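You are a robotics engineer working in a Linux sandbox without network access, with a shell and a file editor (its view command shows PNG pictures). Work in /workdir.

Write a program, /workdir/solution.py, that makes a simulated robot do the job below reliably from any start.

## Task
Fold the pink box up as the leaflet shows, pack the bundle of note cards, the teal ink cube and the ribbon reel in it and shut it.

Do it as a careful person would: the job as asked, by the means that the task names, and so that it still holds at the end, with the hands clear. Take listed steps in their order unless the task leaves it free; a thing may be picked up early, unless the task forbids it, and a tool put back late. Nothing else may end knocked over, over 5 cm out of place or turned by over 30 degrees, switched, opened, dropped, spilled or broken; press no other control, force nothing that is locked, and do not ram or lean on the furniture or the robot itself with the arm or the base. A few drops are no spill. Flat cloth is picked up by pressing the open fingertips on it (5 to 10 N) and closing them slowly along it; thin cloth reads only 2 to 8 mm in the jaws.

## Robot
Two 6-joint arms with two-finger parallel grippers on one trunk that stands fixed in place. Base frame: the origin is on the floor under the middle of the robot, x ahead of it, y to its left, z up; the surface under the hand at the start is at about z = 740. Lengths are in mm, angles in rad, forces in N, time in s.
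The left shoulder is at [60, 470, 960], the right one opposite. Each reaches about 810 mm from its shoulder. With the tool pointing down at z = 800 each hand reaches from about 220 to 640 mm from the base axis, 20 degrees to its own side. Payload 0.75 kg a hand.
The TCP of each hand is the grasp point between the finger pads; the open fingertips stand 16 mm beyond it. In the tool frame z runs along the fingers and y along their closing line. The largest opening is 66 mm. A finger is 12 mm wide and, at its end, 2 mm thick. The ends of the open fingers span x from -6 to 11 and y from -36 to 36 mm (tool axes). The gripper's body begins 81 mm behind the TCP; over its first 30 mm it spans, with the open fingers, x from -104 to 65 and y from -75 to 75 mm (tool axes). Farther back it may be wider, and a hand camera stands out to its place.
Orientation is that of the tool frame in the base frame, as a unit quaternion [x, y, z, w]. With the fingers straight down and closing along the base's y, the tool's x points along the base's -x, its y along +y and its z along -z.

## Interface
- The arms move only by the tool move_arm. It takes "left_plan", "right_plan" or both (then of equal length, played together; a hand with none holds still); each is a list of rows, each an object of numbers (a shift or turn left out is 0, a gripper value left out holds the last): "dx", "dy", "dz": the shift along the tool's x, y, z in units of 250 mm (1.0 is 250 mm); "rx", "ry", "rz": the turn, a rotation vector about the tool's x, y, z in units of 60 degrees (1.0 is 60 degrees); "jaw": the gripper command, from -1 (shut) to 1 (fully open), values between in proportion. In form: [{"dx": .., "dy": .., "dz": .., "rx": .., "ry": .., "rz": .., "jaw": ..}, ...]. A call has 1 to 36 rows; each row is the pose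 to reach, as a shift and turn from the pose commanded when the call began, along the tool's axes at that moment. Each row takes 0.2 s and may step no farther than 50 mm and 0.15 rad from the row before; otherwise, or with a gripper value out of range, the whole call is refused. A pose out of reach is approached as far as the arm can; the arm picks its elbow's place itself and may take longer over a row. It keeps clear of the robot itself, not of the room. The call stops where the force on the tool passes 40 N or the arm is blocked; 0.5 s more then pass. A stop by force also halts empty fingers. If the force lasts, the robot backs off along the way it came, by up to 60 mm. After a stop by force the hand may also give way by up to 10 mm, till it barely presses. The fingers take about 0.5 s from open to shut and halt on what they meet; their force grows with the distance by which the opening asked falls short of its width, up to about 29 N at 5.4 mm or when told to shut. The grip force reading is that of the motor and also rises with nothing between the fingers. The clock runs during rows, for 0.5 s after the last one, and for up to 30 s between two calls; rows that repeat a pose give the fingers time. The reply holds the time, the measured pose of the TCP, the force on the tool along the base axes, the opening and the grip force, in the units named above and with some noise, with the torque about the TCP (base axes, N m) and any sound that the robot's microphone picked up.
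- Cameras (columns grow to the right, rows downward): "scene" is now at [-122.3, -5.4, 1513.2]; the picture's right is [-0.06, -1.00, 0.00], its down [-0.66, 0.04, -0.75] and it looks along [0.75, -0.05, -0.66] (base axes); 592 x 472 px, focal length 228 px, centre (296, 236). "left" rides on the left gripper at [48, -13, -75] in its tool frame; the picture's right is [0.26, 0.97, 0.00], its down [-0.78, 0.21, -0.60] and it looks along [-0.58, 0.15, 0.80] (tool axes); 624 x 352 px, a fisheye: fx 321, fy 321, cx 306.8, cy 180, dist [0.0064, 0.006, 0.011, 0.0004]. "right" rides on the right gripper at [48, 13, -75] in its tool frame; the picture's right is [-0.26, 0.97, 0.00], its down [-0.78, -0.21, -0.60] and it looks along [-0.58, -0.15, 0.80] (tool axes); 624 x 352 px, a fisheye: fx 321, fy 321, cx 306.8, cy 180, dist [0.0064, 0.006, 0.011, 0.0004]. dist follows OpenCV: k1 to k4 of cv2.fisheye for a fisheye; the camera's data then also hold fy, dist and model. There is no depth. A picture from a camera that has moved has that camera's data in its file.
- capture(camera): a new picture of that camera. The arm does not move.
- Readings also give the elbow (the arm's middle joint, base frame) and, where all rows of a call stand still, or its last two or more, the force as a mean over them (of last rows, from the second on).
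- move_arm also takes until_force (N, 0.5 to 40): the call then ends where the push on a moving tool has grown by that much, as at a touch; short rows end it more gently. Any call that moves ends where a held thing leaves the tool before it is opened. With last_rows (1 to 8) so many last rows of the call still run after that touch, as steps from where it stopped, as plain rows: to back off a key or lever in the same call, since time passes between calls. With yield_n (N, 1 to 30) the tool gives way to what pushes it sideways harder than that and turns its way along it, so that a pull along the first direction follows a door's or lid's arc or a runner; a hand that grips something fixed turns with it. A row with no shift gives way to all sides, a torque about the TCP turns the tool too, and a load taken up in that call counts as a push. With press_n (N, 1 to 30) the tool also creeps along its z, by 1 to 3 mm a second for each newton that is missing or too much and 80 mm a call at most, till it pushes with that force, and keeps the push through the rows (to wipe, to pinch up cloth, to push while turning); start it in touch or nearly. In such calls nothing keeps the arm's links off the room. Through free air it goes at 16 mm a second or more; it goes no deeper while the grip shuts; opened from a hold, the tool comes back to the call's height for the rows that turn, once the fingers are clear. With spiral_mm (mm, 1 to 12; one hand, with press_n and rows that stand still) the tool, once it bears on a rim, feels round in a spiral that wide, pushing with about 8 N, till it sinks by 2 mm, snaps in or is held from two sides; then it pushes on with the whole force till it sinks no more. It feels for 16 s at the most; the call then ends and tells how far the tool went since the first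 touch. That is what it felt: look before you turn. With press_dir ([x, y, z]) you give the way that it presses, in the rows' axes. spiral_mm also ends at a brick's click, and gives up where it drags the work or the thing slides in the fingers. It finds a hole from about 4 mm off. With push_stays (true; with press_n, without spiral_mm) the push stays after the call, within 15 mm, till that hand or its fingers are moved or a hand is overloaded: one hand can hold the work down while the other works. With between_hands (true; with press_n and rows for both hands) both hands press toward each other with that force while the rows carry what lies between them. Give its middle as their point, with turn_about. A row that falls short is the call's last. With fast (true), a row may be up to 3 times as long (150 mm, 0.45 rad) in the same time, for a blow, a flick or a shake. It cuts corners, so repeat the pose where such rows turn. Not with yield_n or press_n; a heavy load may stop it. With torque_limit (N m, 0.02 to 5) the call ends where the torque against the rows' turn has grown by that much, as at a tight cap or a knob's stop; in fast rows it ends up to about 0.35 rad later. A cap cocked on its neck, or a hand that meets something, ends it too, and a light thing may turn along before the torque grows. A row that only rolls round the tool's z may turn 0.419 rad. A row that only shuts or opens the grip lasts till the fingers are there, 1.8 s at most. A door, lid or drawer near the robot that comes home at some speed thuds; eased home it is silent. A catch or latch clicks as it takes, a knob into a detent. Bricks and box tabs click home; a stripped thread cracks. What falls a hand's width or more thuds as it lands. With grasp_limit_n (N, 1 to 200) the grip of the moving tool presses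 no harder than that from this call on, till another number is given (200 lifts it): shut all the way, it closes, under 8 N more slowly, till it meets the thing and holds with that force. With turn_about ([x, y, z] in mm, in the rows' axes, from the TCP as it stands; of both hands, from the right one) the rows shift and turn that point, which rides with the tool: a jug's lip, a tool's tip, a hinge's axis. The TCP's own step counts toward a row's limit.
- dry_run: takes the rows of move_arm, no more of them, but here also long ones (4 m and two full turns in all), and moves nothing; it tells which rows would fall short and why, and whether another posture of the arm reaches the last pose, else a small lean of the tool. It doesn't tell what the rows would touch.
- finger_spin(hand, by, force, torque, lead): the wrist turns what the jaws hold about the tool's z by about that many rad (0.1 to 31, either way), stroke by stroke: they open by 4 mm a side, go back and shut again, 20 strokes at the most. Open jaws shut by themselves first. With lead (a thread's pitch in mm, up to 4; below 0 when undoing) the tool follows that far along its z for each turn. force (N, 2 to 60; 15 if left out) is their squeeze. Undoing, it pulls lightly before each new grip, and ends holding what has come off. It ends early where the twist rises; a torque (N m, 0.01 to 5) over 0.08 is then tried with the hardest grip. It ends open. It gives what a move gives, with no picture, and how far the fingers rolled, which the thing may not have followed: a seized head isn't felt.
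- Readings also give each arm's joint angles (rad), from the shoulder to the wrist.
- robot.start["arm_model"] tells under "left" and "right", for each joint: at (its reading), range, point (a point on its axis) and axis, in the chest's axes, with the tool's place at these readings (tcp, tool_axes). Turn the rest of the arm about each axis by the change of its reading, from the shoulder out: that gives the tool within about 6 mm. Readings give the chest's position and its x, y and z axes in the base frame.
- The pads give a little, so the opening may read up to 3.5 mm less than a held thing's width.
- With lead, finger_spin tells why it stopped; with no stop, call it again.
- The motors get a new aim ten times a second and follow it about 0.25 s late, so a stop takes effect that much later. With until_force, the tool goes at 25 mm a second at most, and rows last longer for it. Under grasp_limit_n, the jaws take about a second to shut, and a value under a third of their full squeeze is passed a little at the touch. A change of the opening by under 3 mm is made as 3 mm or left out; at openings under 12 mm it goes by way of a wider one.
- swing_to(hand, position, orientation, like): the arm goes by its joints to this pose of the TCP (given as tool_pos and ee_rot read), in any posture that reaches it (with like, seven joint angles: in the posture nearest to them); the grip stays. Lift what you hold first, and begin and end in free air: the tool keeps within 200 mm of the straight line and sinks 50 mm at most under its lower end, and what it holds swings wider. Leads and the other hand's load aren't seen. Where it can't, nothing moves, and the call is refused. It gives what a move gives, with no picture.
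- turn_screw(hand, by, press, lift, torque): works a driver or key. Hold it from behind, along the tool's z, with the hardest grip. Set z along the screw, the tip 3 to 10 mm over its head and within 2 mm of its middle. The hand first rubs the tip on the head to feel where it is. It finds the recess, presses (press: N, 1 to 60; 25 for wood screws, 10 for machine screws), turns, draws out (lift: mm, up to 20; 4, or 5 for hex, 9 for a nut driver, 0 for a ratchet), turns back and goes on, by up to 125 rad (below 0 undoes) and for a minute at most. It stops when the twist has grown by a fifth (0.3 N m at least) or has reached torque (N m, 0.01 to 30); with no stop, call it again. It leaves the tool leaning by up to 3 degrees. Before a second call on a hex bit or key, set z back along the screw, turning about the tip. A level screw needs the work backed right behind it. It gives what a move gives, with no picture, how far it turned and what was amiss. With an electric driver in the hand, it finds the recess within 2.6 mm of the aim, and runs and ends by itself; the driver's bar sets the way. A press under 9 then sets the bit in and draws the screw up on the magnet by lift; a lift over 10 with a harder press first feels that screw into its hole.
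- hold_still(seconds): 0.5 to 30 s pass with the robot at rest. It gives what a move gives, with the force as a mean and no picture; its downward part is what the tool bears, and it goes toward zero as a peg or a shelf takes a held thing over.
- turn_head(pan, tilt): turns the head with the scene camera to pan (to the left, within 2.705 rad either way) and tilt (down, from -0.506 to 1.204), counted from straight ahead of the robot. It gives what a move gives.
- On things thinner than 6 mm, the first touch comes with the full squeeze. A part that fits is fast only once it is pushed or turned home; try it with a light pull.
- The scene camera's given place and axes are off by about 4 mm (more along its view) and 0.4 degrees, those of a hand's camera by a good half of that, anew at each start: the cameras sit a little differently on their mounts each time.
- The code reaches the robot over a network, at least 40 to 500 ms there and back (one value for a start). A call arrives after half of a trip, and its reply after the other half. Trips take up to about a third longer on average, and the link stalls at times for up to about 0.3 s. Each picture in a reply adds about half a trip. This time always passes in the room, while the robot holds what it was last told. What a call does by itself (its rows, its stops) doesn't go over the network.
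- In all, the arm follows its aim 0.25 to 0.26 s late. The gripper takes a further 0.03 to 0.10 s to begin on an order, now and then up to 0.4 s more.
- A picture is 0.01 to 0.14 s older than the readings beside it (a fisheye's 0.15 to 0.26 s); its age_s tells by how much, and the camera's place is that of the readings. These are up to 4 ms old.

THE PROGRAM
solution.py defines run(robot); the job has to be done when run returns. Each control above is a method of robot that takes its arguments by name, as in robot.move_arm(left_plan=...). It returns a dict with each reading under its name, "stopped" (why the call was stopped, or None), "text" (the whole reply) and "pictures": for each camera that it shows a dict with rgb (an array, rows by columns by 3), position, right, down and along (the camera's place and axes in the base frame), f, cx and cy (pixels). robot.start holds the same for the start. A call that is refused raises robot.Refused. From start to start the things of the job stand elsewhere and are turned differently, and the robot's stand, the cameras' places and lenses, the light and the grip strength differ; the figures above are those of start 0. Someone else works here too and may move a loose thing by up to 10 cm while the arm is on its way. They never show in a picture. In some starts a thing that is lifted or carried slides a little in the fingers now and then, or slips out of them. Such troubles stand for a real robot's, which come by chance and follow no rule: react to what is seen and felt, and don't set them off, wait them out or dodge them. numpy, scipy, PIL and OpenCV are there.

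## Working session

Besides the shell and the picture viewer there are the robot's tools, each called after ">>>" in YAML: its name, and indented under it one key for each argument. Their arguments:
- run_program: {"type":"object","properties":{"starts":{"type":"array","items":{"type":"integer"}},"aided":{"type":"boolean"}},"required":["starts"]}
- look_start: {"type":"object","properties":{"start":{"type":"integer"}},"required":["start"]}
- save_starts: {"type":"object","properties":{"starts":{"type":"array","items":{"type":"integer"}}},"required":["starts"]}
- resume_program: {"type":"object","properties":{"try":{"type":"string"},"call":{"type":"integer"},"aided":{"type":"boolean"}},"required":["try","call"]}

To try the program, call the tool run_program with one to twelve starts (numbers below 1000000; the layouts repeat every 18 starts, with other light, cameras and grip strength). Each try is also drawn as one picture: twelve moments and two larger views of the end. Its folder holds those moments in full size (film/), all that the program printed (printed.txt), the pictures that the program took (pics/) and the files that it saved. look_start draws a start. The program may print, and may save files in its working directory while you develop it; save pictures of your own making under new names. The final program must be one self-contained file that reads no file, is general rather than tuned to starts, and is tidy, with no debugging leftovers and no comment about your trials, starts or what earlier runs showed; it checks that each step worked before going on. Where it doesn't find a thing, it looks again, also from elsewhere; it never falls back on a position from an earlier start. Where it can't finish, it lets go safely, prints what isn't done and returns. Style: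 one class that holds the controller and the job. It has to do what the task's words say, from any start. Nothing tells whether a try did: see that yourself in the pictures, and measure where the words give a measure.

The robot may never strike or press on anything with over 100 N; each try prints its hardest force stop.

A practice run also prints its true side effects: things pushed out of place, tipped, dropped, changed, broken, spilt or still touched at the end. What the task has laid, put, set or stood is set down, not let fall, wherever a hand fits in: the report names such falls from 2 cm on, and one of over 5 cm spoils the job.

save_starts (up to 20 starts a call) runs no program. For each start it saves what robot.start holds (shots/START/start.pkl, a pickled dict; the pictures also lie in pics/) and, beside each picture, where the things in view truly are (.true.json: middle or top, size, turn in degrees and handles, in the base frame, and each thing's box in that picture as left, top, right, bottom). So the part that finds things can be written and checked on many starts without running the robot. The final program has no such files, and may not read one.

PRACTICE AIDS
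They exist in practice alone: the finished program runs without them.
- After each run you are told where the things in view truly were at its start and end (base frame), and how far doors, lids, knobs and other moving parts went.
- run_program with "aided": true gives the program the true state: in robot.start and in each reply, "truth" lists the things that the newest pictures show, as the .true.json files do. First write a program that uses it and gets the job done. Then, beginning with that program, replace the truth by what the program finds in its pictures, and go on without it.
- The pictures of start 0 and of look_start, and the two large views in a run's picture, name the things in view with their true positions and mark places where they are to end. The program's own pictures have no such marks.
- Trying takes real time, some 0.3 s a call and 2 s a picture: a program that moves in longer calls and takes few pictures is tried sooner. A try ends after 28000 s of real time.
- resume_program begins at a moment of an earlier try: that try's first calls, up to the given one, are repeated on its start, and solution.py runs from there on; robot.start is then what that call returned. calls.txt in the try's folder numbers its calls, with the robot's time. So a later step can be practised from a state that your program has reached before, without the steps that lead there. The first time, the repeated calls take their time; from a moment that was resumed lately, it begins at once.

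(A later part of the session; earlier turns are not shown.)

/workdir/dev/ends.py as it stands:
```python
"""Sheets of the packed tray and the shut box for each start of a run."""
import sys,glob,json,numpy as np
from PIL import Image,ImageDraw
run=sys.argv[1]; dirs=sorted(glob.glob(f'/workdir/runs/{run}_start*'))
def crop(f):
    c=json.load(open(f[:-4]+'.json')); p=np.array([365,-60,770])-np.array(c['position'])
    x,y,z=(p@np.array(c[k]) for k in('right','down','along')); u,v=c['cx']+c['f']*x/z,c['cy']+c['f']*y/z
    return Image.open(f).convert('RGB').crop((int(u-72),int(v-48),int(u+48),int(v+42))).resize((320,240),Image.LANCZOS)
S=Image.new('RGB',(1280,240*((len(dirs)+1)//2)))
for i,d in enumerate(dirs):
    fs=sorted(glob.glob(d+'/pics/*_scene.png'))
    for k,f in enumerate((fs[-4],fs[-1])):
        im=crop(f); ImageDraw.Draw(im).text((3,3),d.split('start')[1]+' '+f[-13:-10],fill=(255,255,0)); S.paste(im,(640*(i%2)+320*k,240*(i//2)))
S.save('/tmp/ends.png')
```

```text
truly, at the end (base frame, mm): pink box middle [362.0, -81.0, 741.0], turned -180.0 degrees; bundle of note cards middle [337.0, 164.0, 757.0], turned 107.0 degrees; pink box inside top [362.0, -83.0, 743.0], turned -180.0 degrees; teal ink cube middle [425.0, 191.0, 757.0], turned 107.0 degrees; ribbon reel middle [498.0, 214.0, 757.0], turned 107.0 degrees; pink box inner wall middle [361.0, 22.0, 813.0], turned to 1.5 degrees (shut 90.0, open 0.0); pink box right front ear middle [298.0, -1.0, 769.0], turned to 85.8 degrees (shut 90.0, open 0.0); pink box wall top middle [361.0, 32.0, 786.0], turned to 59.2 degrees (shut 90.0, open 0.0); pink box front wall middle [361.0, 17.0, 762.0], turned to 51.0 degrees (shut 90.0, open 0.0); pink box left back ear middle [426.0, -161.0, 770.0], turned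 to 85.9 degrees (shut 90.0, open 0.0); pink box right back ear middle [298.0, -162.0, 769.0], turned to 85.6 degrees (shut 90.0, open 0.0); pink box right side middle [269.0, -82.0, 768.0], turned to 87.4 degrees (shut 90.0, open 0.0); pink box left side middle [455.0, -81.0, 768.0], turned to 84.9 degrees (shut 90.0, open 0.0); pink box left front ear middle [426.0, 0.0, 770.0], turned to 85.3 degrees (shut 90.0, open 0.0); pink box back wall middle [362.0, -190.0, 741.0], turned to 0.0 degrees (shut 90.0, open 0.0); pink box lid middle [362.0, -293.0, 742.0], turned to -0.0 degrees (shut 90.0, open 0.0)
truly, parts that move: pink box right side turns from 90 (shut) to 0 (open) degrees: 0 at the start, 0 to 147.2 on the way, 87.4 at the end; pink box right front ear turns from 90 (shut) to 0 (open) degrees: -0 at the start, -29 to 145.8 on the way, 85.8 at the end; pink box right back ear turns from 90 (shut) to 0 (open) degrees: 0 at the start, -28.9 to 146.3 on the way, 85.6 at the end; pink box front wall turns from 90 (shut) to 0 (open) degrees: -0 at the start, -2.2 to 90.9 on the way, 51 at the end; pink box wall top turns from 90 (shut) to 0 (open) degrees: -0 at the start, -0.2 to 103 on the way, 59.2 at the end; pink box back wall turns from 90 (shut) to 0 (open) degrees: -0 at the start, -0.6 to 0.4 on the way, 0 at the end; pink box inner wall turns from 90 (shut) to 0 (open) degrees: -0 at the start, -3.1 to 13.9 on the way, 1.5 at the end; pink box left side turns from 90 (shut) to 0 (open) degrees: 0 at the start, 0 to 142.9 on the way, 84.9 at the end
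roll in the inner wall: stopped in row 6 (left hand): the force on the tool passed its limit at 40 N (the readings are from after the stop); the commanded pose is now the measured one
roll in the inner wall: stopped in row 9 (left hand): the force on the tool passed its limit at 40 N (the readings are from after the stop); the commanded pose is now the measured one
roll in the inner wall: stopped in row 10 (left hand): the force on the tool passed its limit at 40 N (the readings are from after the stop); the commanded pose is now the measured one
roll in the inner wall: stopped in row 6 (left hand): the force on the tool passed its limit at 40 N (the readings are from after the stop); the commanded pose is now the measured one
roll in the inner wall: stopped in row 9 (left hand): the force on the tool passed its limit at 40 N (the readings are from after the stop); the commanded pose is now the measured one
Not done: roll in the inner wall, lift the back wall, fold in a wing, fold in the flap, pack the bundle of note cards, pack the teal ink cube, pack the ribbon reel, shut the lid

start 302: the program ran to its end; ended at 1374 s after 546 calls; force stops 0; side effects: none; picture: runs/103_start302/film.png
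truly, at the start (base frame, mm): pink box middle [453.0, -196.0, 741.0], turned -169.0 degrees; bundle of note cards middle [479.0, 143.0, 757.0], turned -88.0 degrees; pink box inside top [453.0, -198.0, 743.0], turned -169.0 degrees; teal ink cube middle [387.0, 140.0, 757.0], turned -88.0 degrees; ribbon reel middle [311.0, 137.0, 757.0], turned -88.0 degrees; order board middle [401.0, 140.0, 744.0], turned -88.0 degrees; folded yellow t-shirt middle [381.0, 361.0, 792.0], turned -90.0 degrees; pink box inner wall middle [420.0, -32.0, 741.0], turned to -0.0 degrees (shut 90.0, open 0.0); folded yellow t-shirt middle [387.0, 355.0, 771.0], turned -89.0 degrees; pink box right front ear middle [316.0, -114.0, 741.0], turned to -0.0 degrees (shut 90.0, open 0.0); pink box wall top middle [425.0, -61.0, 741.0], turned to -0.0 degrees (shut 90.0, open 0.0); pink box right side middle [337.0, -220.0, 741.0], turned to 0.0 degrees (shut 90.0, open 0.0); folded yellow t-shirt middle [390.0, 359.0, 750.0], turned -91.0 degrees; pink box front wall middle [431.0, -90.0, 741.0], turned to -0.0 degrees (shut 90.0, open 0.0); pink box right back ear middle [358.0, -325.0, 741.0], turned to 0.0 degrees (shut 90.0, open 0.0); pink box left front ear middle [547.0, -68.0, 741.0], turned to -0.0 degrees (shut 90.0, open 0.0)
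truly, at the end (base frame, mm): pink box middle [349.0, -82.0, 741.0], turned -179.0 degrees; bundle of note cards middle [379.0, -68.0, 751.0], turned 179.0 degrees; teal ink cube middle [314.0, -52.0, 751.0], turned -177.0 degrees; folded yellow t-shirt middle [381.0, 361.0, 792.0], turned -90.0 degrees; folded yellow t-shirt middle [387.0, 355.0, 771.0], turned -89.0 degrees; folded yellow t-shirt middle [390.0, 359.0, 750.0], turned -91.0 degrees; order board middle [401.0, 140.0, 744.0], turned -88.0 degrees; pink box back wall middle [351.0, -164.0, 768.0], turned to 87.7 degrees (shut 90.0, open 0.0); teal letter peg middle [407.0, -817.0, 762.0], turned -90.0 degrees; pink box leaflet middle [741.0, -436.0, 873.0], turned -93.0 degrees; purple letter peg middle [473.0, -817.0, 762.0], turned -90.0 degrees; brown letter peg middle [407.0, -857.0, 762.0], turned -90.0 degrees; pink box lid middle [349.0, -89.0, 792.0], turned to 94.1 degrees (shut 90.0, open 0.0); yellow letter peg middle [473.0, -857.0, 762.0], turned -90.0 degrees; pink box wall top middle [347.0, -3.0, 795.0], turned to 80.7 degrees (shut 90.0, open 0.0); pink box front wall middle [347.0, 0.0, 768.0], turned to 89.5 degrees (shut 90.0, open 0.0)
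truly, parts that move: pink box inner wall turns from 90 (shut) to 0 (open) degrees: -0 at the start, -1.4 to 101.9 on the way, 98.5 at the end; pink box right front ear turns from 90 (shut) to 0 (open) degrees: -0 at the start, -27.9 to 146.8 on the way, 89.6 at the end; pink box wall top turns from 90 (shut) to 0 (open) degrees: -0 at the start, -0.6 to 97.3 on the way, 80.7 at the end; pink box right side turns from 90 (shut) to 0 (open) degrees: 0 at the start, 0 to 146.9 on the way, 89.6 at the end; pink box front wall turns from 90 (shut) to 0 (open) degrees: -0 at the start, -2.2 to 90.6 on the way, 89.5 at the end; pink box right back ear turns from 90 (shut) to 0 (open) degrees: 0 at the start, -27.9 to 147.2 on the way, 89.5 at the end; pink box left front ear turns from 90 (shut) to 0 (open) degrees: -0 at the start, -19.8 to 145 on the way, 89.6 at the end; pink box back wall turns from 90 (shut) to 0 (open) degrees: -0 at the start, -0.4 to 90.5 on the way, 87.7 at the end
The box is folded, packed and shut.

start 303: the program ran to its end; ended at 1242 s after 533 calls; force stops 0; side effects: none; picture: runs/103_start303/film.png
truly, at the start (base frame, mm): pink box middle [379.0, -216.0, 741.0], turned 151.0 degrees; bundle of note cards middle [515.0, 97.0, 757.0], turned -95.0 degrees; pink box inside top [379.0, -217.0, 743.0], turned 151.0 degrees; teal ink cube middle [424.0, 105.0, 757.0], turned -95.0 degrees; ribbon reel middle [348.0, 111.0, 757.0], turned -95.0 degrees; pink box front wall middle [432.0, -121.0, 741.0], turned to -0.0 degrees (shut 90.0, open 0.0); order board middle [438.0, 104.0, 744.0], turned -95.0 degrees; pink box right side middle [276.0, -159.0, 741.0], turned to 0.0 degrees (shut 90.0, open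 0.0); pink box wall top middle [446.0, -95.0, 741.0], turned to -0.0 degrees (shut 90.0, open 0.0); pink box right front ear middle [328.0, -65.0, 741.0], turned to -0.0 degrees (shut 90.0, open 0.0); pink box inner wall middle [460.0, -69.0, 741.0], turned to -0.0 degrees (shut 90.0, open 0.0); pink box left side middle [483.0, -273.0, 741.0], turned to -0.0 degrees (shut 90.0, open 0.0); pink box back wall middle [327.0, -311.0, 741.0], turned to -0.0 degrees (shut 90.0, open 0.0); pink box left front ear middle [535.0, -179.0, 741.0], turned to -0.0 degrees (shut 90.0, open 0.0); pink box right back ear middle [224.0, -253.0, 741.0], turned to 0.0 degrees (shut 90.0, open 0.0); pink box left back ear middle [431.0, -367.0, 741.0], turned to 0.0 degrees (shut 90.0, open 0.0)
truly, at the end (base frame, mm): pink box middle [348.0, -75.0, 741.0], turned 179.0 degrees; bundle of note cards middle [377.0, -68.0, 751.0], turned 180.0 degrees; teal ink cube middle [312.0, -45.0, 751.0], turned 180.0 degrees; folded yellow t-shirt middle [381.0, 311.0, 792.0], turned -90.0 degrees; folded yellow t-shirt middle [387.0, 305.0, 771.0], turned -89.0 degrees; folded yellow t-shirt middle [390.0, 310.0, 750.0], turned -91.0 degrees; pink box back wall middle [347.0, -158.0, 768.0], turned to 87.8 degrees (shut 90.0, open 0.0); pink box leaflet middle [722.0, -488.0, 873.0], turned -85.0 degrees; order board middle [438.0, 103.0, 744.0], turned -95.0 degrees; pink box wall top middle [350.0, 3.0, 795.0], turned to 80.5 degrees (shut 90.0, open 0.0); pink box lid middle [348.0, -82.0, 791.0], turned to 94.7 degrees (shut 90.0, open 0.0); pink box right front ear middle [287.0, 4.0, 768.0], turned to 89.6 degrees (shut 90.0, open 0.0); pink box front wall middle [350.0, 6.0, 768.0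], turned to 89.5 degrees (shut 90.0, open 0.0); teal letter peg middle [407.0, -867.0, 762.0], turned -90.0 degrees; pink box inner wall middle [349.0, -1.0, 770.0], turned to 98.6 degrees (shut 90.0, open 0.0)
truly, parts that move: pink box front wall turns from 90 (shut) to 0 (open) degrees: -0 at the start, -1.8 to 91.2 on the way, 89.5 at the end; pink box right side turns from 90 (shut) to 0 (open) degrees: 0 at the start, 0 to 147.4 on the way, 89.6 at the end; pink box wall top turns from 90 (shut) to 0 (open) degrees: -0 at the start, -0.2 to 97.2 on the way, 80.5 at the end; pink box right front ear turns from 90 (shut) to 0 (open) degrees: -0 at the start, -30 to 145.9 on the way, 89.6 at the end; pink box inner wall turns from 90 (shut) to 0 (open) degrees: -0 at the start, -1.5 to 110.1 on the way, 98.6 at the end; pink box left side turns from 90 (shut) to 0 (open) degrees: -0 at the start, -0 to 142.3 on the way, 89.6 at the end; pink box back wall turns from 90 (shut) to 0 (open) degrees: -0 at the start, -0.2 to 90.5 on the way, 87.8 at the end; pink box left front ear turns from 90 (shut) to 0 (open) degrees: -0 at the start, -16.5 to 141.9 on the way, 89.6 at the end
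The box is folded, packed and shut.

start 304: the program ran to its end; ended at 1349 s after 528 calls; force stops 0; side effects: none; picture: runs/103_start304/film.png
truly, at the start (base frame, mm): pink box middle [421.0, -158.0, 741.0], turned 178.0 degrees; bundle of note cards middle [556.0, 126.0, 757.0], turned -91.0 degrees; pink box inside top [421.0, -159.0, 743.0], turned 178.0 degrees; teal ink cube middle [464.0, 127.0, 757.0], turned -91.0 degrees; ribbon reel middle [388.0, 128.0, 757.0], turned -91.0 degrees; order board middle [478.0, 127.0, 744.0], turned -91.0 degrees; folded yellow t-shirt middle [431.0, 361.0, 792.0], turned -90.0 degrees; folded yellow t-shirt middle [437.0, 355.0, 771.0], turned -89.0 degrees; folded yellow t-shirt middle [440.0, 359.0, 750.0], turned -91.0 degrees; pink box inner wall middle [425.0, 10.0, 741.0], turned to -0.0 degrees (shut 90.0, open 0.0); pink box right side middle [303.0, -155.0, 741.0], turned to 0.0 degrees (shut 90.0, open 0.0); pink box wall top middle [425.0, -20.0, 741.0], turned to -0.0 degrees (shut 90.0, open 0.0); pink box right front ear middle [306.0, -47.0, 741.0], turned to -0.0 degrees (shut 90.0, open 0.0); pink box front wall middle [424.0, -50.0, 741.0], turned to -0.0 degrees (shut 90.0, open 0.0); pink box right back ear middle [300.0, -262.0, 741.0], turned to 0.0 degrees (shut 90.0, open 0.0); pink box back wall middle [418.0, -266.0, 741.0], turned to -0.0 degrees (shut 90.0, open 0.0)
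truly, at the end (base frame, mm): pink box middle [350.0, -80.0, 741.0], turned 179.0 degrees; bundle of note cards middle [383.0, -68.0, 751.0], turned 178.0 degrees; teal ink cube middle [317.0, -49.0, 751.0], turned 176.0 degrees; folded yellow t-shirt middle [431.0, 361.0, 792.0], turned -90.0 degrees; folded yellow t-shirt middle [437.0, 355.0, 771.0], turned -89.0 degrees; folded yellow t-shirt middle [440.0, 359.0, 750.0], turned -91.0 degrees; order board middle [478.0, 127.0, 744.0], turned -91.0 degrees; teal letter peg middle [457.0, -817.0, 762.0], turned -90.0 degrees; purple letter peg middle [523.0, -817.0, 762.0], turned -90.0 degrees; pink box wall top middle [352.0, -1.0, 795.0], turned to 79.5 degrees (shut 90.0, open 0.0); pink box lid middle [350.0, -87.0, 792.0], turned to 94.1 degrees (shut 90.0, open 0.0); pink box front wall middle [352.0, 2.0, 768.0], turned to 89.6 degrees (shut 90.0, open 0.0); pink box right front ear middle [289.0, 0.0, 768.0], turned to 89.6 degrees (shut 90.0, open 0.0); brown letter peg middle [457.0, -857.0, 762.0], turned -90.0 degrees; pink box inner wall middle [351.0, -5.0, 770.0], turned to 99.6 degrees (shut 90.0, open 0.0)
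truly, parts that move: pink box inner wall turns from 90 (shut) to 0 (open) degrees: -0 at the start, -1.4 to 109.8 on the way, 99.6 at the end; pink box right side turns from 90 (shut) to 0 (open) degrees: 0 at the start, 0 to 146.1 on the way, 89.6 at the end; pink box wall top turns from 90 (shut) to 0 (open) degrees: -0 at the start, -0.3 to 97.1 on the way, 79.5 at the end; pink box right front ear turns from 90 (shut) to 0 (open) degrees: -0 at the start, -27.5 to 147.3 on the way, 89.6 at the end; pink box front wall turns from 90 (shut) to 0 (open) degrees: -0 at the start, -2.2 to 90.8 on the way, 89.6 at the end; pink box right back ear turns from 90 (shut) to 0 (open) degrees: 0 at the start, -27.4 to 146.2 on the way, 89.5 at the end; pink box back wall turns from 90 (shut) to 0 (open) degrees: -0 at the start, -0.7 to 90.5 on the way, 87.7 at the end; pink box left side turns from 90 (shut) to 0 (open) degrees: 0 at the start, 0 to 143.2 on the way, 89.6 at the end
The box is folded, packed and shut.

start 305: the program ran to its end; ended at 1182 s after 517 calls; force stops 0; side effects: none; picture: runs/103_start305/film.png
truly, at the start (base frame, mm): pink box middle [456.0, -221.0, 741.0], turned -167.0 degrees; bundle of note cards middle [494.0, 110.0, 757.0], turned -107.0 degrees; pink box inside top [456.0, -223.0, 743.0], turned -167.0 degrees; teal ink cube middle [406.0, 137.0, 757.0], turned -107.0 degrees; ribbon reel middle [333.0, 159.0, 757.0], turned -107.0 degrees; pink box right side middle [341.0, -249.0, 741.0], turned to 0.0 degrees (shut 90.0, open 0.0); pink box right front ear middle [316.0, -144.0, 741.0], turned to -0.0 degrees (shut 90.0, open 0.0); pink box front wall middle [431.0, -116.0, 741.0], turned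 to -0.0 degrees (shut 90.0, open 0.0); pink box wall top middle [424.0, -87.0, 741.0], turned to -0.0 degrees (shut 90.0, open 0.0); pink box right back ear middle [366.0, -353.0, 741.0], turned to 0.0 degrees (shut 90.0, open 0.0); pink box inner wall middle [417.0, -58.0, 741.0], turned to -0.0 degrees (shut 90.0, open 0.0); pink box back wall middle [481.0, -327.0, 741.0], turned to -0.0 degrees (shut 90.0, open 0.0); order board middle [419.0, 133.0, 744.0], turned -107.0 degrees; pink box left side middle [571.0, -194.0, 741.0], turned to 0.0 degrees (shut 90.0, open 0.0); pink box left front ear middle [546.0, -90.0, 741.0], turned to -0.0 degrees (shut 90.0, open 0.0); pink box right lid wing middle [401.0, -455.0, 741.0], turned to 0.0 degrees (shut 90.0, open 0.0)
truly, at the end (base frame, mm): pink box middle [352.0, -83.0, 741.0], turned -179.0 degrees; bundle of note cards middle [384.0, -68.0, 751.0], turned -179.0 degrees; teal ink cube middle [317.0, -49.0, 751.0], turned -179.0 degrees; folded yellow t-shirt middle [431.0, 361.0, 792.0], turned -90.0 degrees; folded yellow t-shirt middle [437.0, 355.0, 771.0], turned -89.0 degrees; folded yellow t-shirt middle [440.0, 360.0, 750.0], turned -91.0 degrees; order board middle [419.0, 133.0, 744.0], turned -107.0 degrees; pink box back wall middle [353.0, -165.0, 768.0], turned to 87.7 degrees (shut 90.0, open 0.0); teal letter peg middle [457.0, -817.0, 762.0], turned -90.0 degrees; purple letter peg middle [523.0, -817.0, 762.0], turned -90.0 degrees; pink box lid middle [352.0, -90.0, 792.0], turned to 94.2 degrees (shut 90.0, open 0.0); pink box leaflet middle [786.0, -462.0, 873.0], turned -96.0 degrees; pink box wall top middle [351.0, -4.0, 795.0], turned to 81.3 degrees (shut 90.0, open 0.0); brown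 letter peg middle [457.0, -857.0, 762.0], turned -90.0 degrees; pink box front wall middle [351.0, -1.0, 768.0], turned to 89.6 degrees (shut 90.0, open 0.0)
truly, parts that move: pink box right side turns from 90 (shut) to 0 (open) degrees: 0 at the start, 0 to 147.3 on the way, 89.6 at the end; pink box right front ear turns from 90 (shut) to 0 (open) degrees: -0 at the start, -29.6 to 145.4 on the way, 89.6 at the end; pink box front wall turns from 90 (shut) to 0 (open) degrees: -0 at the start, -2.5 to 90.9 on the way, 89.6 at the end; pink box wall top turns from 90 (shut) to 0 (open) degrees: -0 at the start, -0.2 to 97.2 on the way, 81.3 at the end; pink box right back ear turns from 90 (shut) to 0 (open) degrees: 0 at the start, -29.5 to 146.2 on the way, 89.5 at the end; pink box inner wall turns from 90 (shut) to 0 (open) degrees: -0 at the start, -1.5 to 109.9 on the way, 99.1 at the end; pink box back wall turns from 90 (shut) to 0 (open) degrees: -0 at the start, -0.5 to 90.5 on the way, 87.7 at the end; pink box left side turns from 90 (shut) to 0 (open) degrees: 0 at the start, 0 to 143.3 on the way, 89.6 at the end
The box is folded, packed and shut.

start 306: the program ran to its end; ended at 1288 s after 526 calls; force stops 0; side effects: none; picture: runs/103_start306/film.png
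truly, at the start (base frame, mm): pink box middle [361.0, -77.0, 741.0], turned 179.0 degrees; bundle of note cards middle [596.0, 139.0, 757.0], turned -103.0 degrees; pink box inside top [361.0, -78.0, 743.0], turned 179.0 degrees; teal ink cube middle [506.0, 159.0, 757.0], turned -103.0 degrees; ribbon reel middle [432.0, 176.0, 757.0], turned -103.0 degrees; pink box right side middle [243.0, -75.0, 741.0], turned to -0.0 degrees (shut 90.0, open 0.0); pink box right front ear middle [245.0, 32.0, 741.0], turned to -0.0 degrees (shut 90.0, open 0.0); pink box front wall middle [363.0, 32.0, 741.0], turned to -0.0 degrees (shut 90.0, open 0.0); pink box wall top middle [363.0, 61.0, 741.0], turned to -0.0 degrees (shut 90.0, open 0.0); pink box right back ear middle [242.0, -183.0, 741.0], turned to 0.0 degrees (shut 90.0, open 0.0); pink box back wall middle [360.0, -185.0, 741.0], turned to -0.0 degrees (shut 90.0, open 0.0); pink box inner wall middle [363.0, 91.0, 741.0], turned to -0.0 degrees (shut 90.0, open 0.0); pink box left side middle [479.0, -78.0, 741.0], turned to -0.0 degrees (shut 90.0, open 0.0); pink box left front ear middle [481.0, 29.0, 741.0], turned to -0.0 degrees (shut 90.0, open 0.0); pink box left back ear middle [478.0, -186.0, 741.0], turned to 0.0 degrees (shut 90.0, open 0.0); pink box right lid wing middle [251.0, -290.0, 741.0], turned to 0.0 degrees (shut 90.0, open 0.0)
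truly, at the end (base frame, mm): pink box middle [347.0, -87.0, 741.0], turned -179.0 degrees; bundle of note cards middle [378.0, -79.0, 751.0], turned -179.0 degrees; teal ink cube middle [311.0, -56.0, 751.0], turned -179.0 degrees; folded yellow t-shirt middle [431.0, 411.0, 792.0], turned -90.0 degrees; folded yellow t-shirt middle [437.0, 405.0, 771.0], turned -89.0 degrees; folded yellow t-shirt middle [440.0, 409.0, 750.0], turned -91.0 degrees; teal letter peg middle [457.0, -767.0, 762.0], turned -90.0 degrees; pink box back wall middle [348.0, -170.0, 768.0], turned to 87.7 degrees (shut 90.0, open 0.0); purple letter peg middle [523.0, -767.0, 762.0], turned -90.0 degrees; order board middle [520.0, 156.0, 744.0], turned -103.0 degrees; brown letter peg middle [457.0, -807.0, 762.0], turned -90.0 degrees; yellow letter peg middle [523.0, -807.0, 762.0], turned -90.0 degrees; pink box lid middle [347.0, -94.0, 792.0], turned to 94.1 degrees (shut 90.0, open 0.0); red letter peg middle [457.0, -847.0, 762.0], turned -90.0 degrees; pink box leaflet middle [764.0, -376.0, 873.0], turned -76.0 degrees; pink box wall top middle [346.0, -9.0, 795.0], turned to 80.5 degrees (shut 90.0, open 0.0)
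truly, parts that move: pink box right side turns from 90 (shut) to 0 (open) degrees: -0 at the start, -0 to 146.8 on the way, 89.6 at the end; pink box right front ear turns from 90 (shut) to 0 (open) degrees: -0 at the start, -27.9 to 147 on the way, 89.6 at the end; pink box front wall turns from 90 (shut) to 0 (open) degrees: -0 at the start, -2.6 to 90.9 on the way, 89.6 at the end; pink box wall top turns from 90 (shut) to 0 (open) degrees: -0 at the start, -0.3 to 97.1 on the way, 80.5 at the end; pink box right back ear turns from 90 (shut) to 0 (open) degrees: 0 at the start, -27.9 to 146.8 on the way, 89.5 at the end; pink box back wall turns from 90 (shut) to 0 (open) degrees: -0 at the start, -0.9 to 90.5 on the way, 87.7 at the end; pink box inner wall turns from 90 (shut) to 0 (open) degrees: -0 at the start, -1.6 to 109.9 on the way, 98.8 at the end; pink box left side turns from 90 (shut) to 0 (open) degrees: -0 at the start, -0 to 142.1 on the way, 89.6 at the end
The box is folded, packed and shut.

start 307: the program ran to its end; ended at 1404 s after 535 calls; force stops 0; side effects: none; picture: runs/103_start307/film.png
truly, at the start (base frame, mm): pink box middle [363.0, -120.0, 741.0], turned -170.0 degrees; bundle of note cards middle [412.0, 209.0, 757.0], turned 92.0 degrees; pink box inside top [364.0, -122.0, 743.0], turned -170.0 degrees; teal ink cube middle [504.0, 212.0, 757.0], turned 92.0 degrees; ribbon reel middle [580.0, 215.0, 757.0], turned 92.0 degrees; pink box front wall middle [344.0, -14.0, 741.0], turned to -0.0 degrees (shut 90.0, open 0.0); pink box wall top middle [339.0, 16.0, 741.0], turned to -0.0 degrees (shut 90.0, open 0.0); pink box inner wall middle [334.0, 44.0, 741.0], turned to -0.0 degrees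 (shut 90.0, open 0.0); pink box right side middle [247.0, -141.0, 741.0], turned to 0.0 degrees (shut 90.0, open 0.0); pink box right front ear middle [228.0, -36.0, 741.0], turned to -0.0 degrees (shut 90.0, open 0.0); pink box left side middle [480.0, -99.0, 741.0], turned to 0.0 degrees (shut 90.0, open 0.0); pink box left front ear middle [460.0, 6.0, 741.0], turned to -0.0 degrees (shut 90.0, open 0.0); pink box back wall middle [383.0, -227.0, 741.0], turned to -0.0 degrees (shut 90.0, open 0.0); pink box right back ear middle [266.0, -247.0, 741.0], turned to 0.0 degrees (shut 90.0, open 0.0); pink box left back ear middle [499.0, -205.0, 741.0], turned to 0.0 degrees (shut 90.0, open 0.0); order board middle [490.0, 211.0, 744.0], turned 92.0 degrees
truly, at the end (base frame, mm): pink box middle [352.0, -73.0, 741.0], turned 179.0 degrees; bundle of note cards middle [385.0, -63.0, 751.0], turned -1.0 degrees; teal ink cube middle [318.0, -40.0, 751.0], turned -3.0 degrees; folded yellow t-shirt middle [381.0, 411.0, 792.0], turned -90.0 degrees; folded yellow t-shirt middle [387.0, 405.0, 771.0], turned -89.0 degrees; folded yellow t-shirt middle [390.0, 409.0, 750.0], turned -91.0 degrees; pink box leaflet middle [662.0, -402.0, 873.0], turned -105.0 degrees; order board middle [491.0, 211.0, 744.0], turned 92.0 degrees; teal letter peg middle [407.0, -767.0, 762.0], turned -90.0 degrees; purple letter peg middle [473.0, -767.0, 762.0], turned -90.0 degrees; brown letter peg middle [407.0, -807.0, 762.0], turned -90.0 degrees; yellow letter peg middle [473.0, -807.0, 762.0], turned -90.0 degrees; red letter peg middle [407.0, -847.0, 762.0], turned -90.0 degrees; pink box wall top middle [353.0, 6.0, 795.0], turned to 79.5 degrees (shut 90.0, open 0.0);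 pink box lid middle [352.0, -80.0, 792.0], turned to 94.1 degrees (shut 90.0, open 0.0); pink box right front ear middle [291.0, 6.0, 768.0], turned to 89.6 degrees (shut 90.0, open 0.0)
truly, parts that move: pink box front wall turns from 90 (shut) to 0 (open) degrees: -0 at the start, -2.5 to 90.7 on the way, 89.6 at the end; pink box wall top turns from 90 (shut) to 0 (open) degrees: -0 at the start, -0.2 to 97.1 on the way, 79.5 at the end; pink box inner wall turns from 90 (shut) to 0 (open) degrees: -0 at the start, -1.5 to 109.7 on the way, 99.6 at the end; pink box right side turns from 90 (shut) to 0 (open) degrees: 0 at the start, 0 to 146.4 on the way, 89.6 at the end; pink box right front ear turns from 90 (shut) to 0 (open) degrees: -0 at the start, -27.9 to 146.5 on the way, 89.6 at the end; pink box left side turns from 90 (shut) to 0 (open) degrees: 0 at the start, 0 to 142.4 on the way, 89.6 at the end; pink box left front ear turns from 90 (shut) to 0 (open) degrees: -0 at the start, -16.6 to 144.8 on the way, 89.6 at the end; pink box back wall turns from 90 (shut) to 0 (open) degrees: -0 at the start, -0.3 to 90.5 on the way, 87.7 at the end
The box is folded, packed and shut.

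start 308: the program ran to its end; ended at 1302 s after 537 calls; force stops 0; side effects: none; picture: runs/103_start308/film.png
truly, at the start (base frame, mm): pink box middle [440.0, -148.0, 741.0], turned 170.0 degrees; bundle of note cards middle [336.0, 123.0, 757.0], turned 89.0 degrees; pink box inside top [440.0, -150.0, 743.0], turned 170.0 degrees; teal ink cube middle [428.0, 122.0, 757.0], turned 89.0 degrees; ribbon reel middle [504.0, 122.0, 757.0], turned 89.0 degrees; order board middle [414.0, 123.0, 744.0], turned 89.0 degrees; pink box right front ear middle [343.0, -22.0, 741.0], turned to -0.0 degrees (shut 90.0, open 0.0); pink box inner wall middle [470.0, 17.0, 741.0], turned to -0.0 degrees (shut 90.0, open 0.0); pink box wall top middle [465.0, -12.0, 741.0], turned to -0.0 degrees (shut 90.0, open 0.0); pink box front wall middle [459.0, -41.0, 741.0], turned to -0.0 degrees (shut 90.0, open 0.0); folded yellow t-shirt middle [431.0, 361.0, 792.0], turned -90.0 degrees; pink box right back ear middle [305.0, -233.0, 741.0], turned to 0.0 degrees (shut 90.0, open 0.0); pink box right side middle [324.0, -127.0, 741.0], turned to 0.0 degrees (shut 90.0, open 0.0); folded yellow t-shirt middle [437.0, 355.0, 771.0], turned -89.0 degrees; pink box back wall middle [421.0, -255.0, 741.0], turned to -0.0 degrees (shut 90.0, open 0.0); folded yellow t-shirt middle [440.0, 359.0, 750.0], turned -91.0 degrees
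truly, at the end (base frame, mm): pink box middle [356.0, -73.0, 741.0], turned 178.0 degrees; bundle of note cards middle [387.0, -59.0, 751.0], turned -2.0 degrees; teal ink cube middle [322.0, -39.0, 751.0], turned -4.0 degrees; folded yellow t-shirt middle [431.0, 361.0, 792.0], turned -90.0 degrees; folded yellow t-shirt middle [437.0, 355.0, 771.0], turned -89.0 degrees; folded yellow t-shirt middle [440.0, 359.0, 750.0], turned -91.0 degrees; order board middle [413.0, 123.0, 744.0], turned 90.0 degrees; pink box back wall middle [354.0, -156.0, 768.0], turned to 87.7 degrees (shut 90.0, open 0.0); pink box right back ear middle [291.0, -150.0, 768.0], turned to 89.5 degrees (shut 90.0, open 0.0); pink box leaflet middle [736.0, -402.0, 873.0], turned -95.0 degrees; teal letter peg middle [457.0, -817.0, 762.0], turned -90.0 degrees; purple letter peg middle [523.0, -817.0, 762.0], turned -90.0 degrees; pink box wall top middle [358.0, 6.0, 795.0], turned to 80.1 degrees (shut 90.0, open 0.0); pink box lid middle [356.0, -80.0, 792.0], turned to 94.1 degrees (shut 90.0, open 0.0); pink box right front ear middle [296.0, 7.0, 768.0], turned to 89.6 degrees (shut 90.0, open 0.0); pink box front wall middle [358.0, 9.0, 768.0], turned to 89.6 degrees (shut 90.0, open 0.0)
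truly, parts that move: pink box right front ear turns from 90 (shut) to 0 (open) degrees: -0 at the start, -27.9 to 147.2 on the way, 89.6 at the end; pink box inner wall turns from 90 (shut) to 0 (open) degrees: -0 at the start, -0.5 to 109.1 on the way, 99.1 at the end; pink box wall top turns from 90 (shut) to 0 (open) degrees: -0 at the start, -0.2 to 97.6 on the way, 80.1 at the end; pink box front wall turns from 90 (shut) to 0 (open) degrees: -0 at the start, -1.8 to 90.7 on the way, 89.6 at the end; pink box right back ear turns from 90 (shut) to 0 (open) degrees: 0 at the start, -27.9 to 145.5 on the way, 89.5 at the end; pink box right side turns from 90 (shut) to 0 (open) degrees: 0 at the start, 0 to 146.8 on the way, 89.6 at the end; pink box back wall turns from 90 (shut) to 0 (open) degrees: -0 at the start, -0.3 to 90.5 on the way, 87.7 at the end; pink box right lid wing turns from 90 (shut) to 0 (open) degrees: 0 at the start, 0 to 152.1 on the way, 89.2 at the end
The box is folded, packed and shut.

start 309: the program ran to its end; ended at 1281 s after 527 calls; force stops 0; side effects: none; picture: runs/103_start309/film.png
truly, at the start (base frame, mm): pink box middle [428.0, -132.0, 741.0], turned -168.0 degrees; bundle of note cards middle [440.0, 149.0, 757.0], turned 70.0 degrees; pink box inside top [429.0, -134.0, 743.0], turned -168.0 degrees; teal ink cube middle [527.0, 118.0, 757.0], turned 70.0 degrees; ribbon reel middle [598.0, 92.0, 757.0], turned 70.0 degrees; pink box right side middle [313.0, -157.0, 741.0], turned to 0.0 degrees (shut 90.0, open 0.0); pink box right front ear middle [290.0, -52.0, 741.0], turned to -0.0 degrees (shut 90.0, open 0.0); pink box right back ear middle [336.0, -262.0, 741.0], turned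 to 0.0 degrees (shut 90.0, open 0.0); pink box front wall middle [405.0, -26.0, 741.0], turned to -0.0 degrees (shut 90.0, open 0.0); pink box back wall middle [451.0, -238.0, 741.0], turned to -0.0 degrees (shut 90.0, open 0.0); pink box wall top middle [399.0, 3.0, 741.0], turned to -0.0 degrees (shut 90.0, open 0.0); pink box inner wall middle [393.0, 32.0, 741.0], turned to -0.0 degrees (shut 90.0, open 0.0); order board middle [514.0, 123.0, 744.0], turned 70.0 degrees; folded yellow t-shirt middle [431.0, 361.0, 792.0], turned -90.0 degrees; pink box right lid wing middle [369.0, -365.0, 741.0], turned to 0.0 degrees (shut 90.0, open 0.0); pink box left side middle [544.0, -107.0, 741.0], turned to 0.0 degrees (shut 90.0, open 0.0)
truly, at the end (base frame, mm): pink box middle [348.0, -74.0, 741.0], turned 179.0 degrees; bundle of note cards middle [381.0, -63.0, 751.0], turned -2.0 degrees; teal ink cube middle [313.0, -40.0, 751.0], turned -1.0 degrees; folded yellow t-shirt middle [431.0, 361.0, 792.0], turned -90.0 degrees; folded yellow t-shirt middle [437.0, 355.0, 771.0], turned -89.0 degrees; folded yellow t-shirt middle [440.0, 359.0, 750.0], turned -91.0 degrees; pink box back wall middle [346.0, -156.0, 768.0], turned to 87.7 degrees (shut 90.0, open 0.0); pink box leaflet middle [751.0, -456.0, 873.0], turned -93.0 degrees; teal letter peg middle [457.0, -817.0, 762.0], turned -90.0 degrees; order board middle [514.0, 122.0, 744.0], turned 70.0 degrees; pink box wall top middle [350.0, 5.0, 795.0], turned to 80.7 degrees (shut 90.0, open 0.0); purple letter peg middle [523.0, -817.0, 762.0], turned -90.0 degrees; pink box right front ear middle [288.0, 6.0, 768.0], turned to 89.6 degrees (shut 90.0, open 0.0); pink box front wall middle [350.0, 8.0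, 768.0], turned to 89.5 degrees (shut 90.0, open 0.0); pink box lid middle [348.0, -81.0, 792.0], turned to 94.2 degrees (shut 90.0, open 0.0); pink box inner wall middle [350.0, 1.0, 769.0], turned to 98.5 degrees (shut 90.0, open 0.0)
truly, parts that move: pink box right side turns from 90 (shut) to 0 (open) degrees: 0 at the start, 0 to 147 on the way, 89.6 at the end; pink box right front ear turns from 90 (shut) to 0 (open) degrees: -0 at the start, -28.4 to 146.9 on the way, 89.6 at the end; pink box right back ear turns from 90 (shut) to 0 (open) degrees: 0 at the start, -28.4 to 147.2 on the way, 89.5 at the end; pink box front wall turns from 90 (shut) to 0 (open) degrees: -0 at the start, -2.2 to 90.8 on the way, 89.5 at the end; pink box back wall turns from 90 (shut) to 0 (open) degrees: -0 at the start, -0.5 to 90.5 on the way, 87.7 at the end; pink box wall top turns from 90 (shut) to 0 (open) degrees: -0 at the start, -0.2 to 97.1 on the way, 80.7 at the end; pink box inner wall turns from 90 (shut) to 0 (open) degrees: -0 at the start, -1.3 to 108.8 on the way, 98.5 at the end; pink box right lid wing turns from 90 (shut) to 0 (open) degrees: 0 at the start, -0.4 to 151.6 on the way, 88.9 at the end
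The box is folded, packed and shut.

start 310: the program ran to its end; ended at 1213 s after 529 calls; force stops 0; side effects: none; picture: runs/103_start310/film.png
truly, at the start (base frame, mm): pink box middle [409.0, -77.0, 741.0], turned -179.0 degrees; bundle of note cards middle [350.0, 215.0, 757.0], turned 105.0 degrees; pink box inside top [409.0, -78.0, 743.0], turned -179.0 degrees; teal ink cube middle [439.0, 238.0, 757.0], turned 105.0 degrees; ribbon reel middle [512.0, 258.0, 757.0], turned 105.0 degrees; folded yellow t-shirt middle [431.0, 461.0, 792.0], turned -90.0 degrees; folded yellow t-shirt middle [437.0, 455.0, 771.0], turned -89.0 degrees; pink box right side middle [291.0, -79.0, 741.0], turned to 0.0 degrees (shut 90.0, open 0.0); pink box right back ear middle [293.0, -186.0, 741.0], turned to 0.0 degrees (shut 90.0, open 0.0); pink box back wall middle [411.0, -185.0, 741.0], turned to -0.0 degrees (shut 90.0, open 0.0); folded yellow t-shirt middle [440.0, 460.0, 750.0], turned -91.0 degrees; order board middle [425.0, 235.0, 744.0], turned 105.0 degrees; pink box right front ear middle [289.0, 29.0, 741.0], turned to -0.0 degrees (shut 90.0, open 0.0); pink box front wall middle [407.0, 31.0, 741.0], turned to -0.0 degrees (shut 90.0, open 0.0); pink box wall top middle [406.0, 61.0, 741.0], turned to -0.0 degrees (shut 90.0, open 0.0); pink box right lid wing middle [305.0, -293.0, 741.0], turned to 0.0 degrees (shut 90.0, open 0.0)
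truly, at the end (base frame, mm): pink box middle [345.0, -80.0, 741.0], turned 179.0 degrees; bundle of note cards middle [375.0, -68.0, 751.0], turned 0.0 degrees; teal ink cube middle [309.0, -51.0, 751.0], turned -1.0 degrees; folded yellow t-shirt middle [431.0, 461.0, 792.0], turned -90.0 degrees; folded yellow t-shirt middle [437.0, 455.0, 771.0], turned -89.0 degrees; folded yellow t-shirt middle [440.0, 460.0, 750.0], turned -91.0 degrees; order board middle [426.0, 234.0, 744.0], turned 105.0 degrees; teal letter peg middle [457.0, -717.0, 762.0], turned -90.0 degrees; purple letter peg middle [523.0, -717.0, 762.0], turned -90.0 degrees; brown letter peg middle [457.0, -757.0, 762.0], turned -90.0 degrees; pink box back wall middle [344.0, -163.0, 768.0], turned to 87.7 degrees (shut 90.0, open 0.0); yellow letter peg middle [523.0, -757.0, 762.0], turned -90.0 degrees; red letter peg middle [457.0, -797.0, 762.0], turned -90.0 degrees; letter rack middle [490.0, -797.0, 749.0], turned -90.0 degrees; grey letter peg middle [523.0, -797.0, 762.0], turned -90.0 degrees; pink box leaflet middle [732.0, -338.0, 873.0], turned -105.0 degrees
truly, parts that move: pink box right side turns from 90 (shut) to 0 (open) degrees: 0 at the start, 0 to 147.1 on the way, 89.6 at the end; pink box right back ear turns from 90 (shut) to 0 (open) degrees: 0 at the start, -28.5 to 146.8 on the way, 89.5 at the end; pink box back wall turns from 90 (shut) to 0 (open) degrees: -0 at the start, -0.6 to 90.5 on the way, 87.7 at the end; pink box right front ear turns from 90 (shut) to 0 (open) degrees: -0 at the start, -28.6 to 146.3 on the way, 89.6 at the end; pink box front wall turns from 90 (shut) to 0 (open) degrees: -0 at the start, -2.3 to 90.7 on the way, 89.6 at the end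; pink box wall top turns from 90 (shut) to 0 (open) degrees: -0 at the start, -0.3 to 97.2 on the way, 79.7 at the end; pink box right lid wing turns from 90 (shut) to 0 (open) degrees: 0 at the start, 0 to 152.7 on the way, 89 at the end; pink box lid flap turns from 90 (shut) to 0 (open) degrees: 0 at the start, -23.1 to 102.1 on the way, 85.7 at the end
The box is folded, packed and shut.
```

```bash
cd /workdir; python3 dev/ends.py 103; ls runs | tail -20; cat runs/103_start301/printed.txt; cat runs/103_start301/calls.txt | tail -60
```

```text
101_start232
101_start233
101_start246
101_start247
101_start257
102_start165
102_start169
102_start230
103_start165
103_start300
103_start301
103_start302
103_start303
103_start304
103_start305
103_start306
103_start307
103_start308
103_start309
103_start310
roll in the inner wall: stopped in row 6 (left hand): the force on the tool passed its limit at 40 N (the readings are from after the stop); the commanded pose is now the measured one
roll in the inner wall: stopped in row 9 (left hand): the force on the tool passed its limit at 40 N (the readings are from after the stop); the commanded pose is now the measured one
roll in the inner wall: stopped in row 10 (left hand): the force on the tool passed its limit at 40 N (the readings are from after the stop); the commanded pose is now the measured one
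roll in the inner wall: stopped in row 6 (left hand): the force on the tool passed its limit at 40 N (the readings are from after the stop); the commanded pose is now the measured one
roll in the inner wall: stopped in row 9 (left hand): the force on the tool passed its limit at 40 N (the readings are from after the stop); the commanded pose is now the measured one
Not done: roll in the inner wall, lift the back wall, fold in a wing, fold in the flap, pack the bundle of note cards, pack the teal ink cube, pack the ribbon reel, shut the lid
395 968.9 s move_arm
396 969.1 s capture
397 969.3 s capture
398 974.4 s move_arm
399 977.3 s move_arm
400 981.1 s move_arm
401 983.8 s move_arm
402 984.9 s move_arm
403 986.8 s move_arm
404 988.0 s move_arm
405 990.5 s move_arm
406 996.5 s move_arm
407 1002.0 s move_arm
408 1002.2 s capture
409 1008.7 s move_arm
410 1008.9 s capture
411 1011.4 s move_arm
412 1013.3 s move_arm
413 1015.2 s move_arm
414 1021.1 s move_arm
415 1021.3 s capture
416 1021.5 s capture
417 1026.4 s move_arm
418 1029.3 s move_arm
419 1033.1 s move_arm
420 1035.0 s move_arm
421 1036.3 s move_arm
422 1038.2 s move_arm
423 1039.5 s move_arm
424 1042.2 s move_arm
425 1048.1 s move_arm
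426 1053.6 s move_arm
427 1053.7 s capture
428 1060.0 s move_arm
429 1060.2 s capture
430 1060.4 s capture
431 1064.0 s move_arm
432 1066.1 s move_arm
433 1067.8 s move_arm
434 1069.1 s move_arm
435 1071.0 s move_arm
436 1072.7 s move_arm
437 1077.9 s move_arm
438 1078.1 s capture
439 1084.2 s move_arm
440 1084.3 s capture
441 1086.8 s move_arm
442 1088.7 s move_arm
443 1090.6 s move_arm
444 1096.5 s move_arm
445 1096.6 s capture
446 1096.9 s capture
447 1101.9 s move_arm
448 1104.8 s move_arm
449 1108.7 s move_arm
450 1111.1 s move_arm
451 1112.3 s move_arm
452 1114.2 s move_arm
453 1115.5 s move_arm
454 1118.0 s move_arm
```

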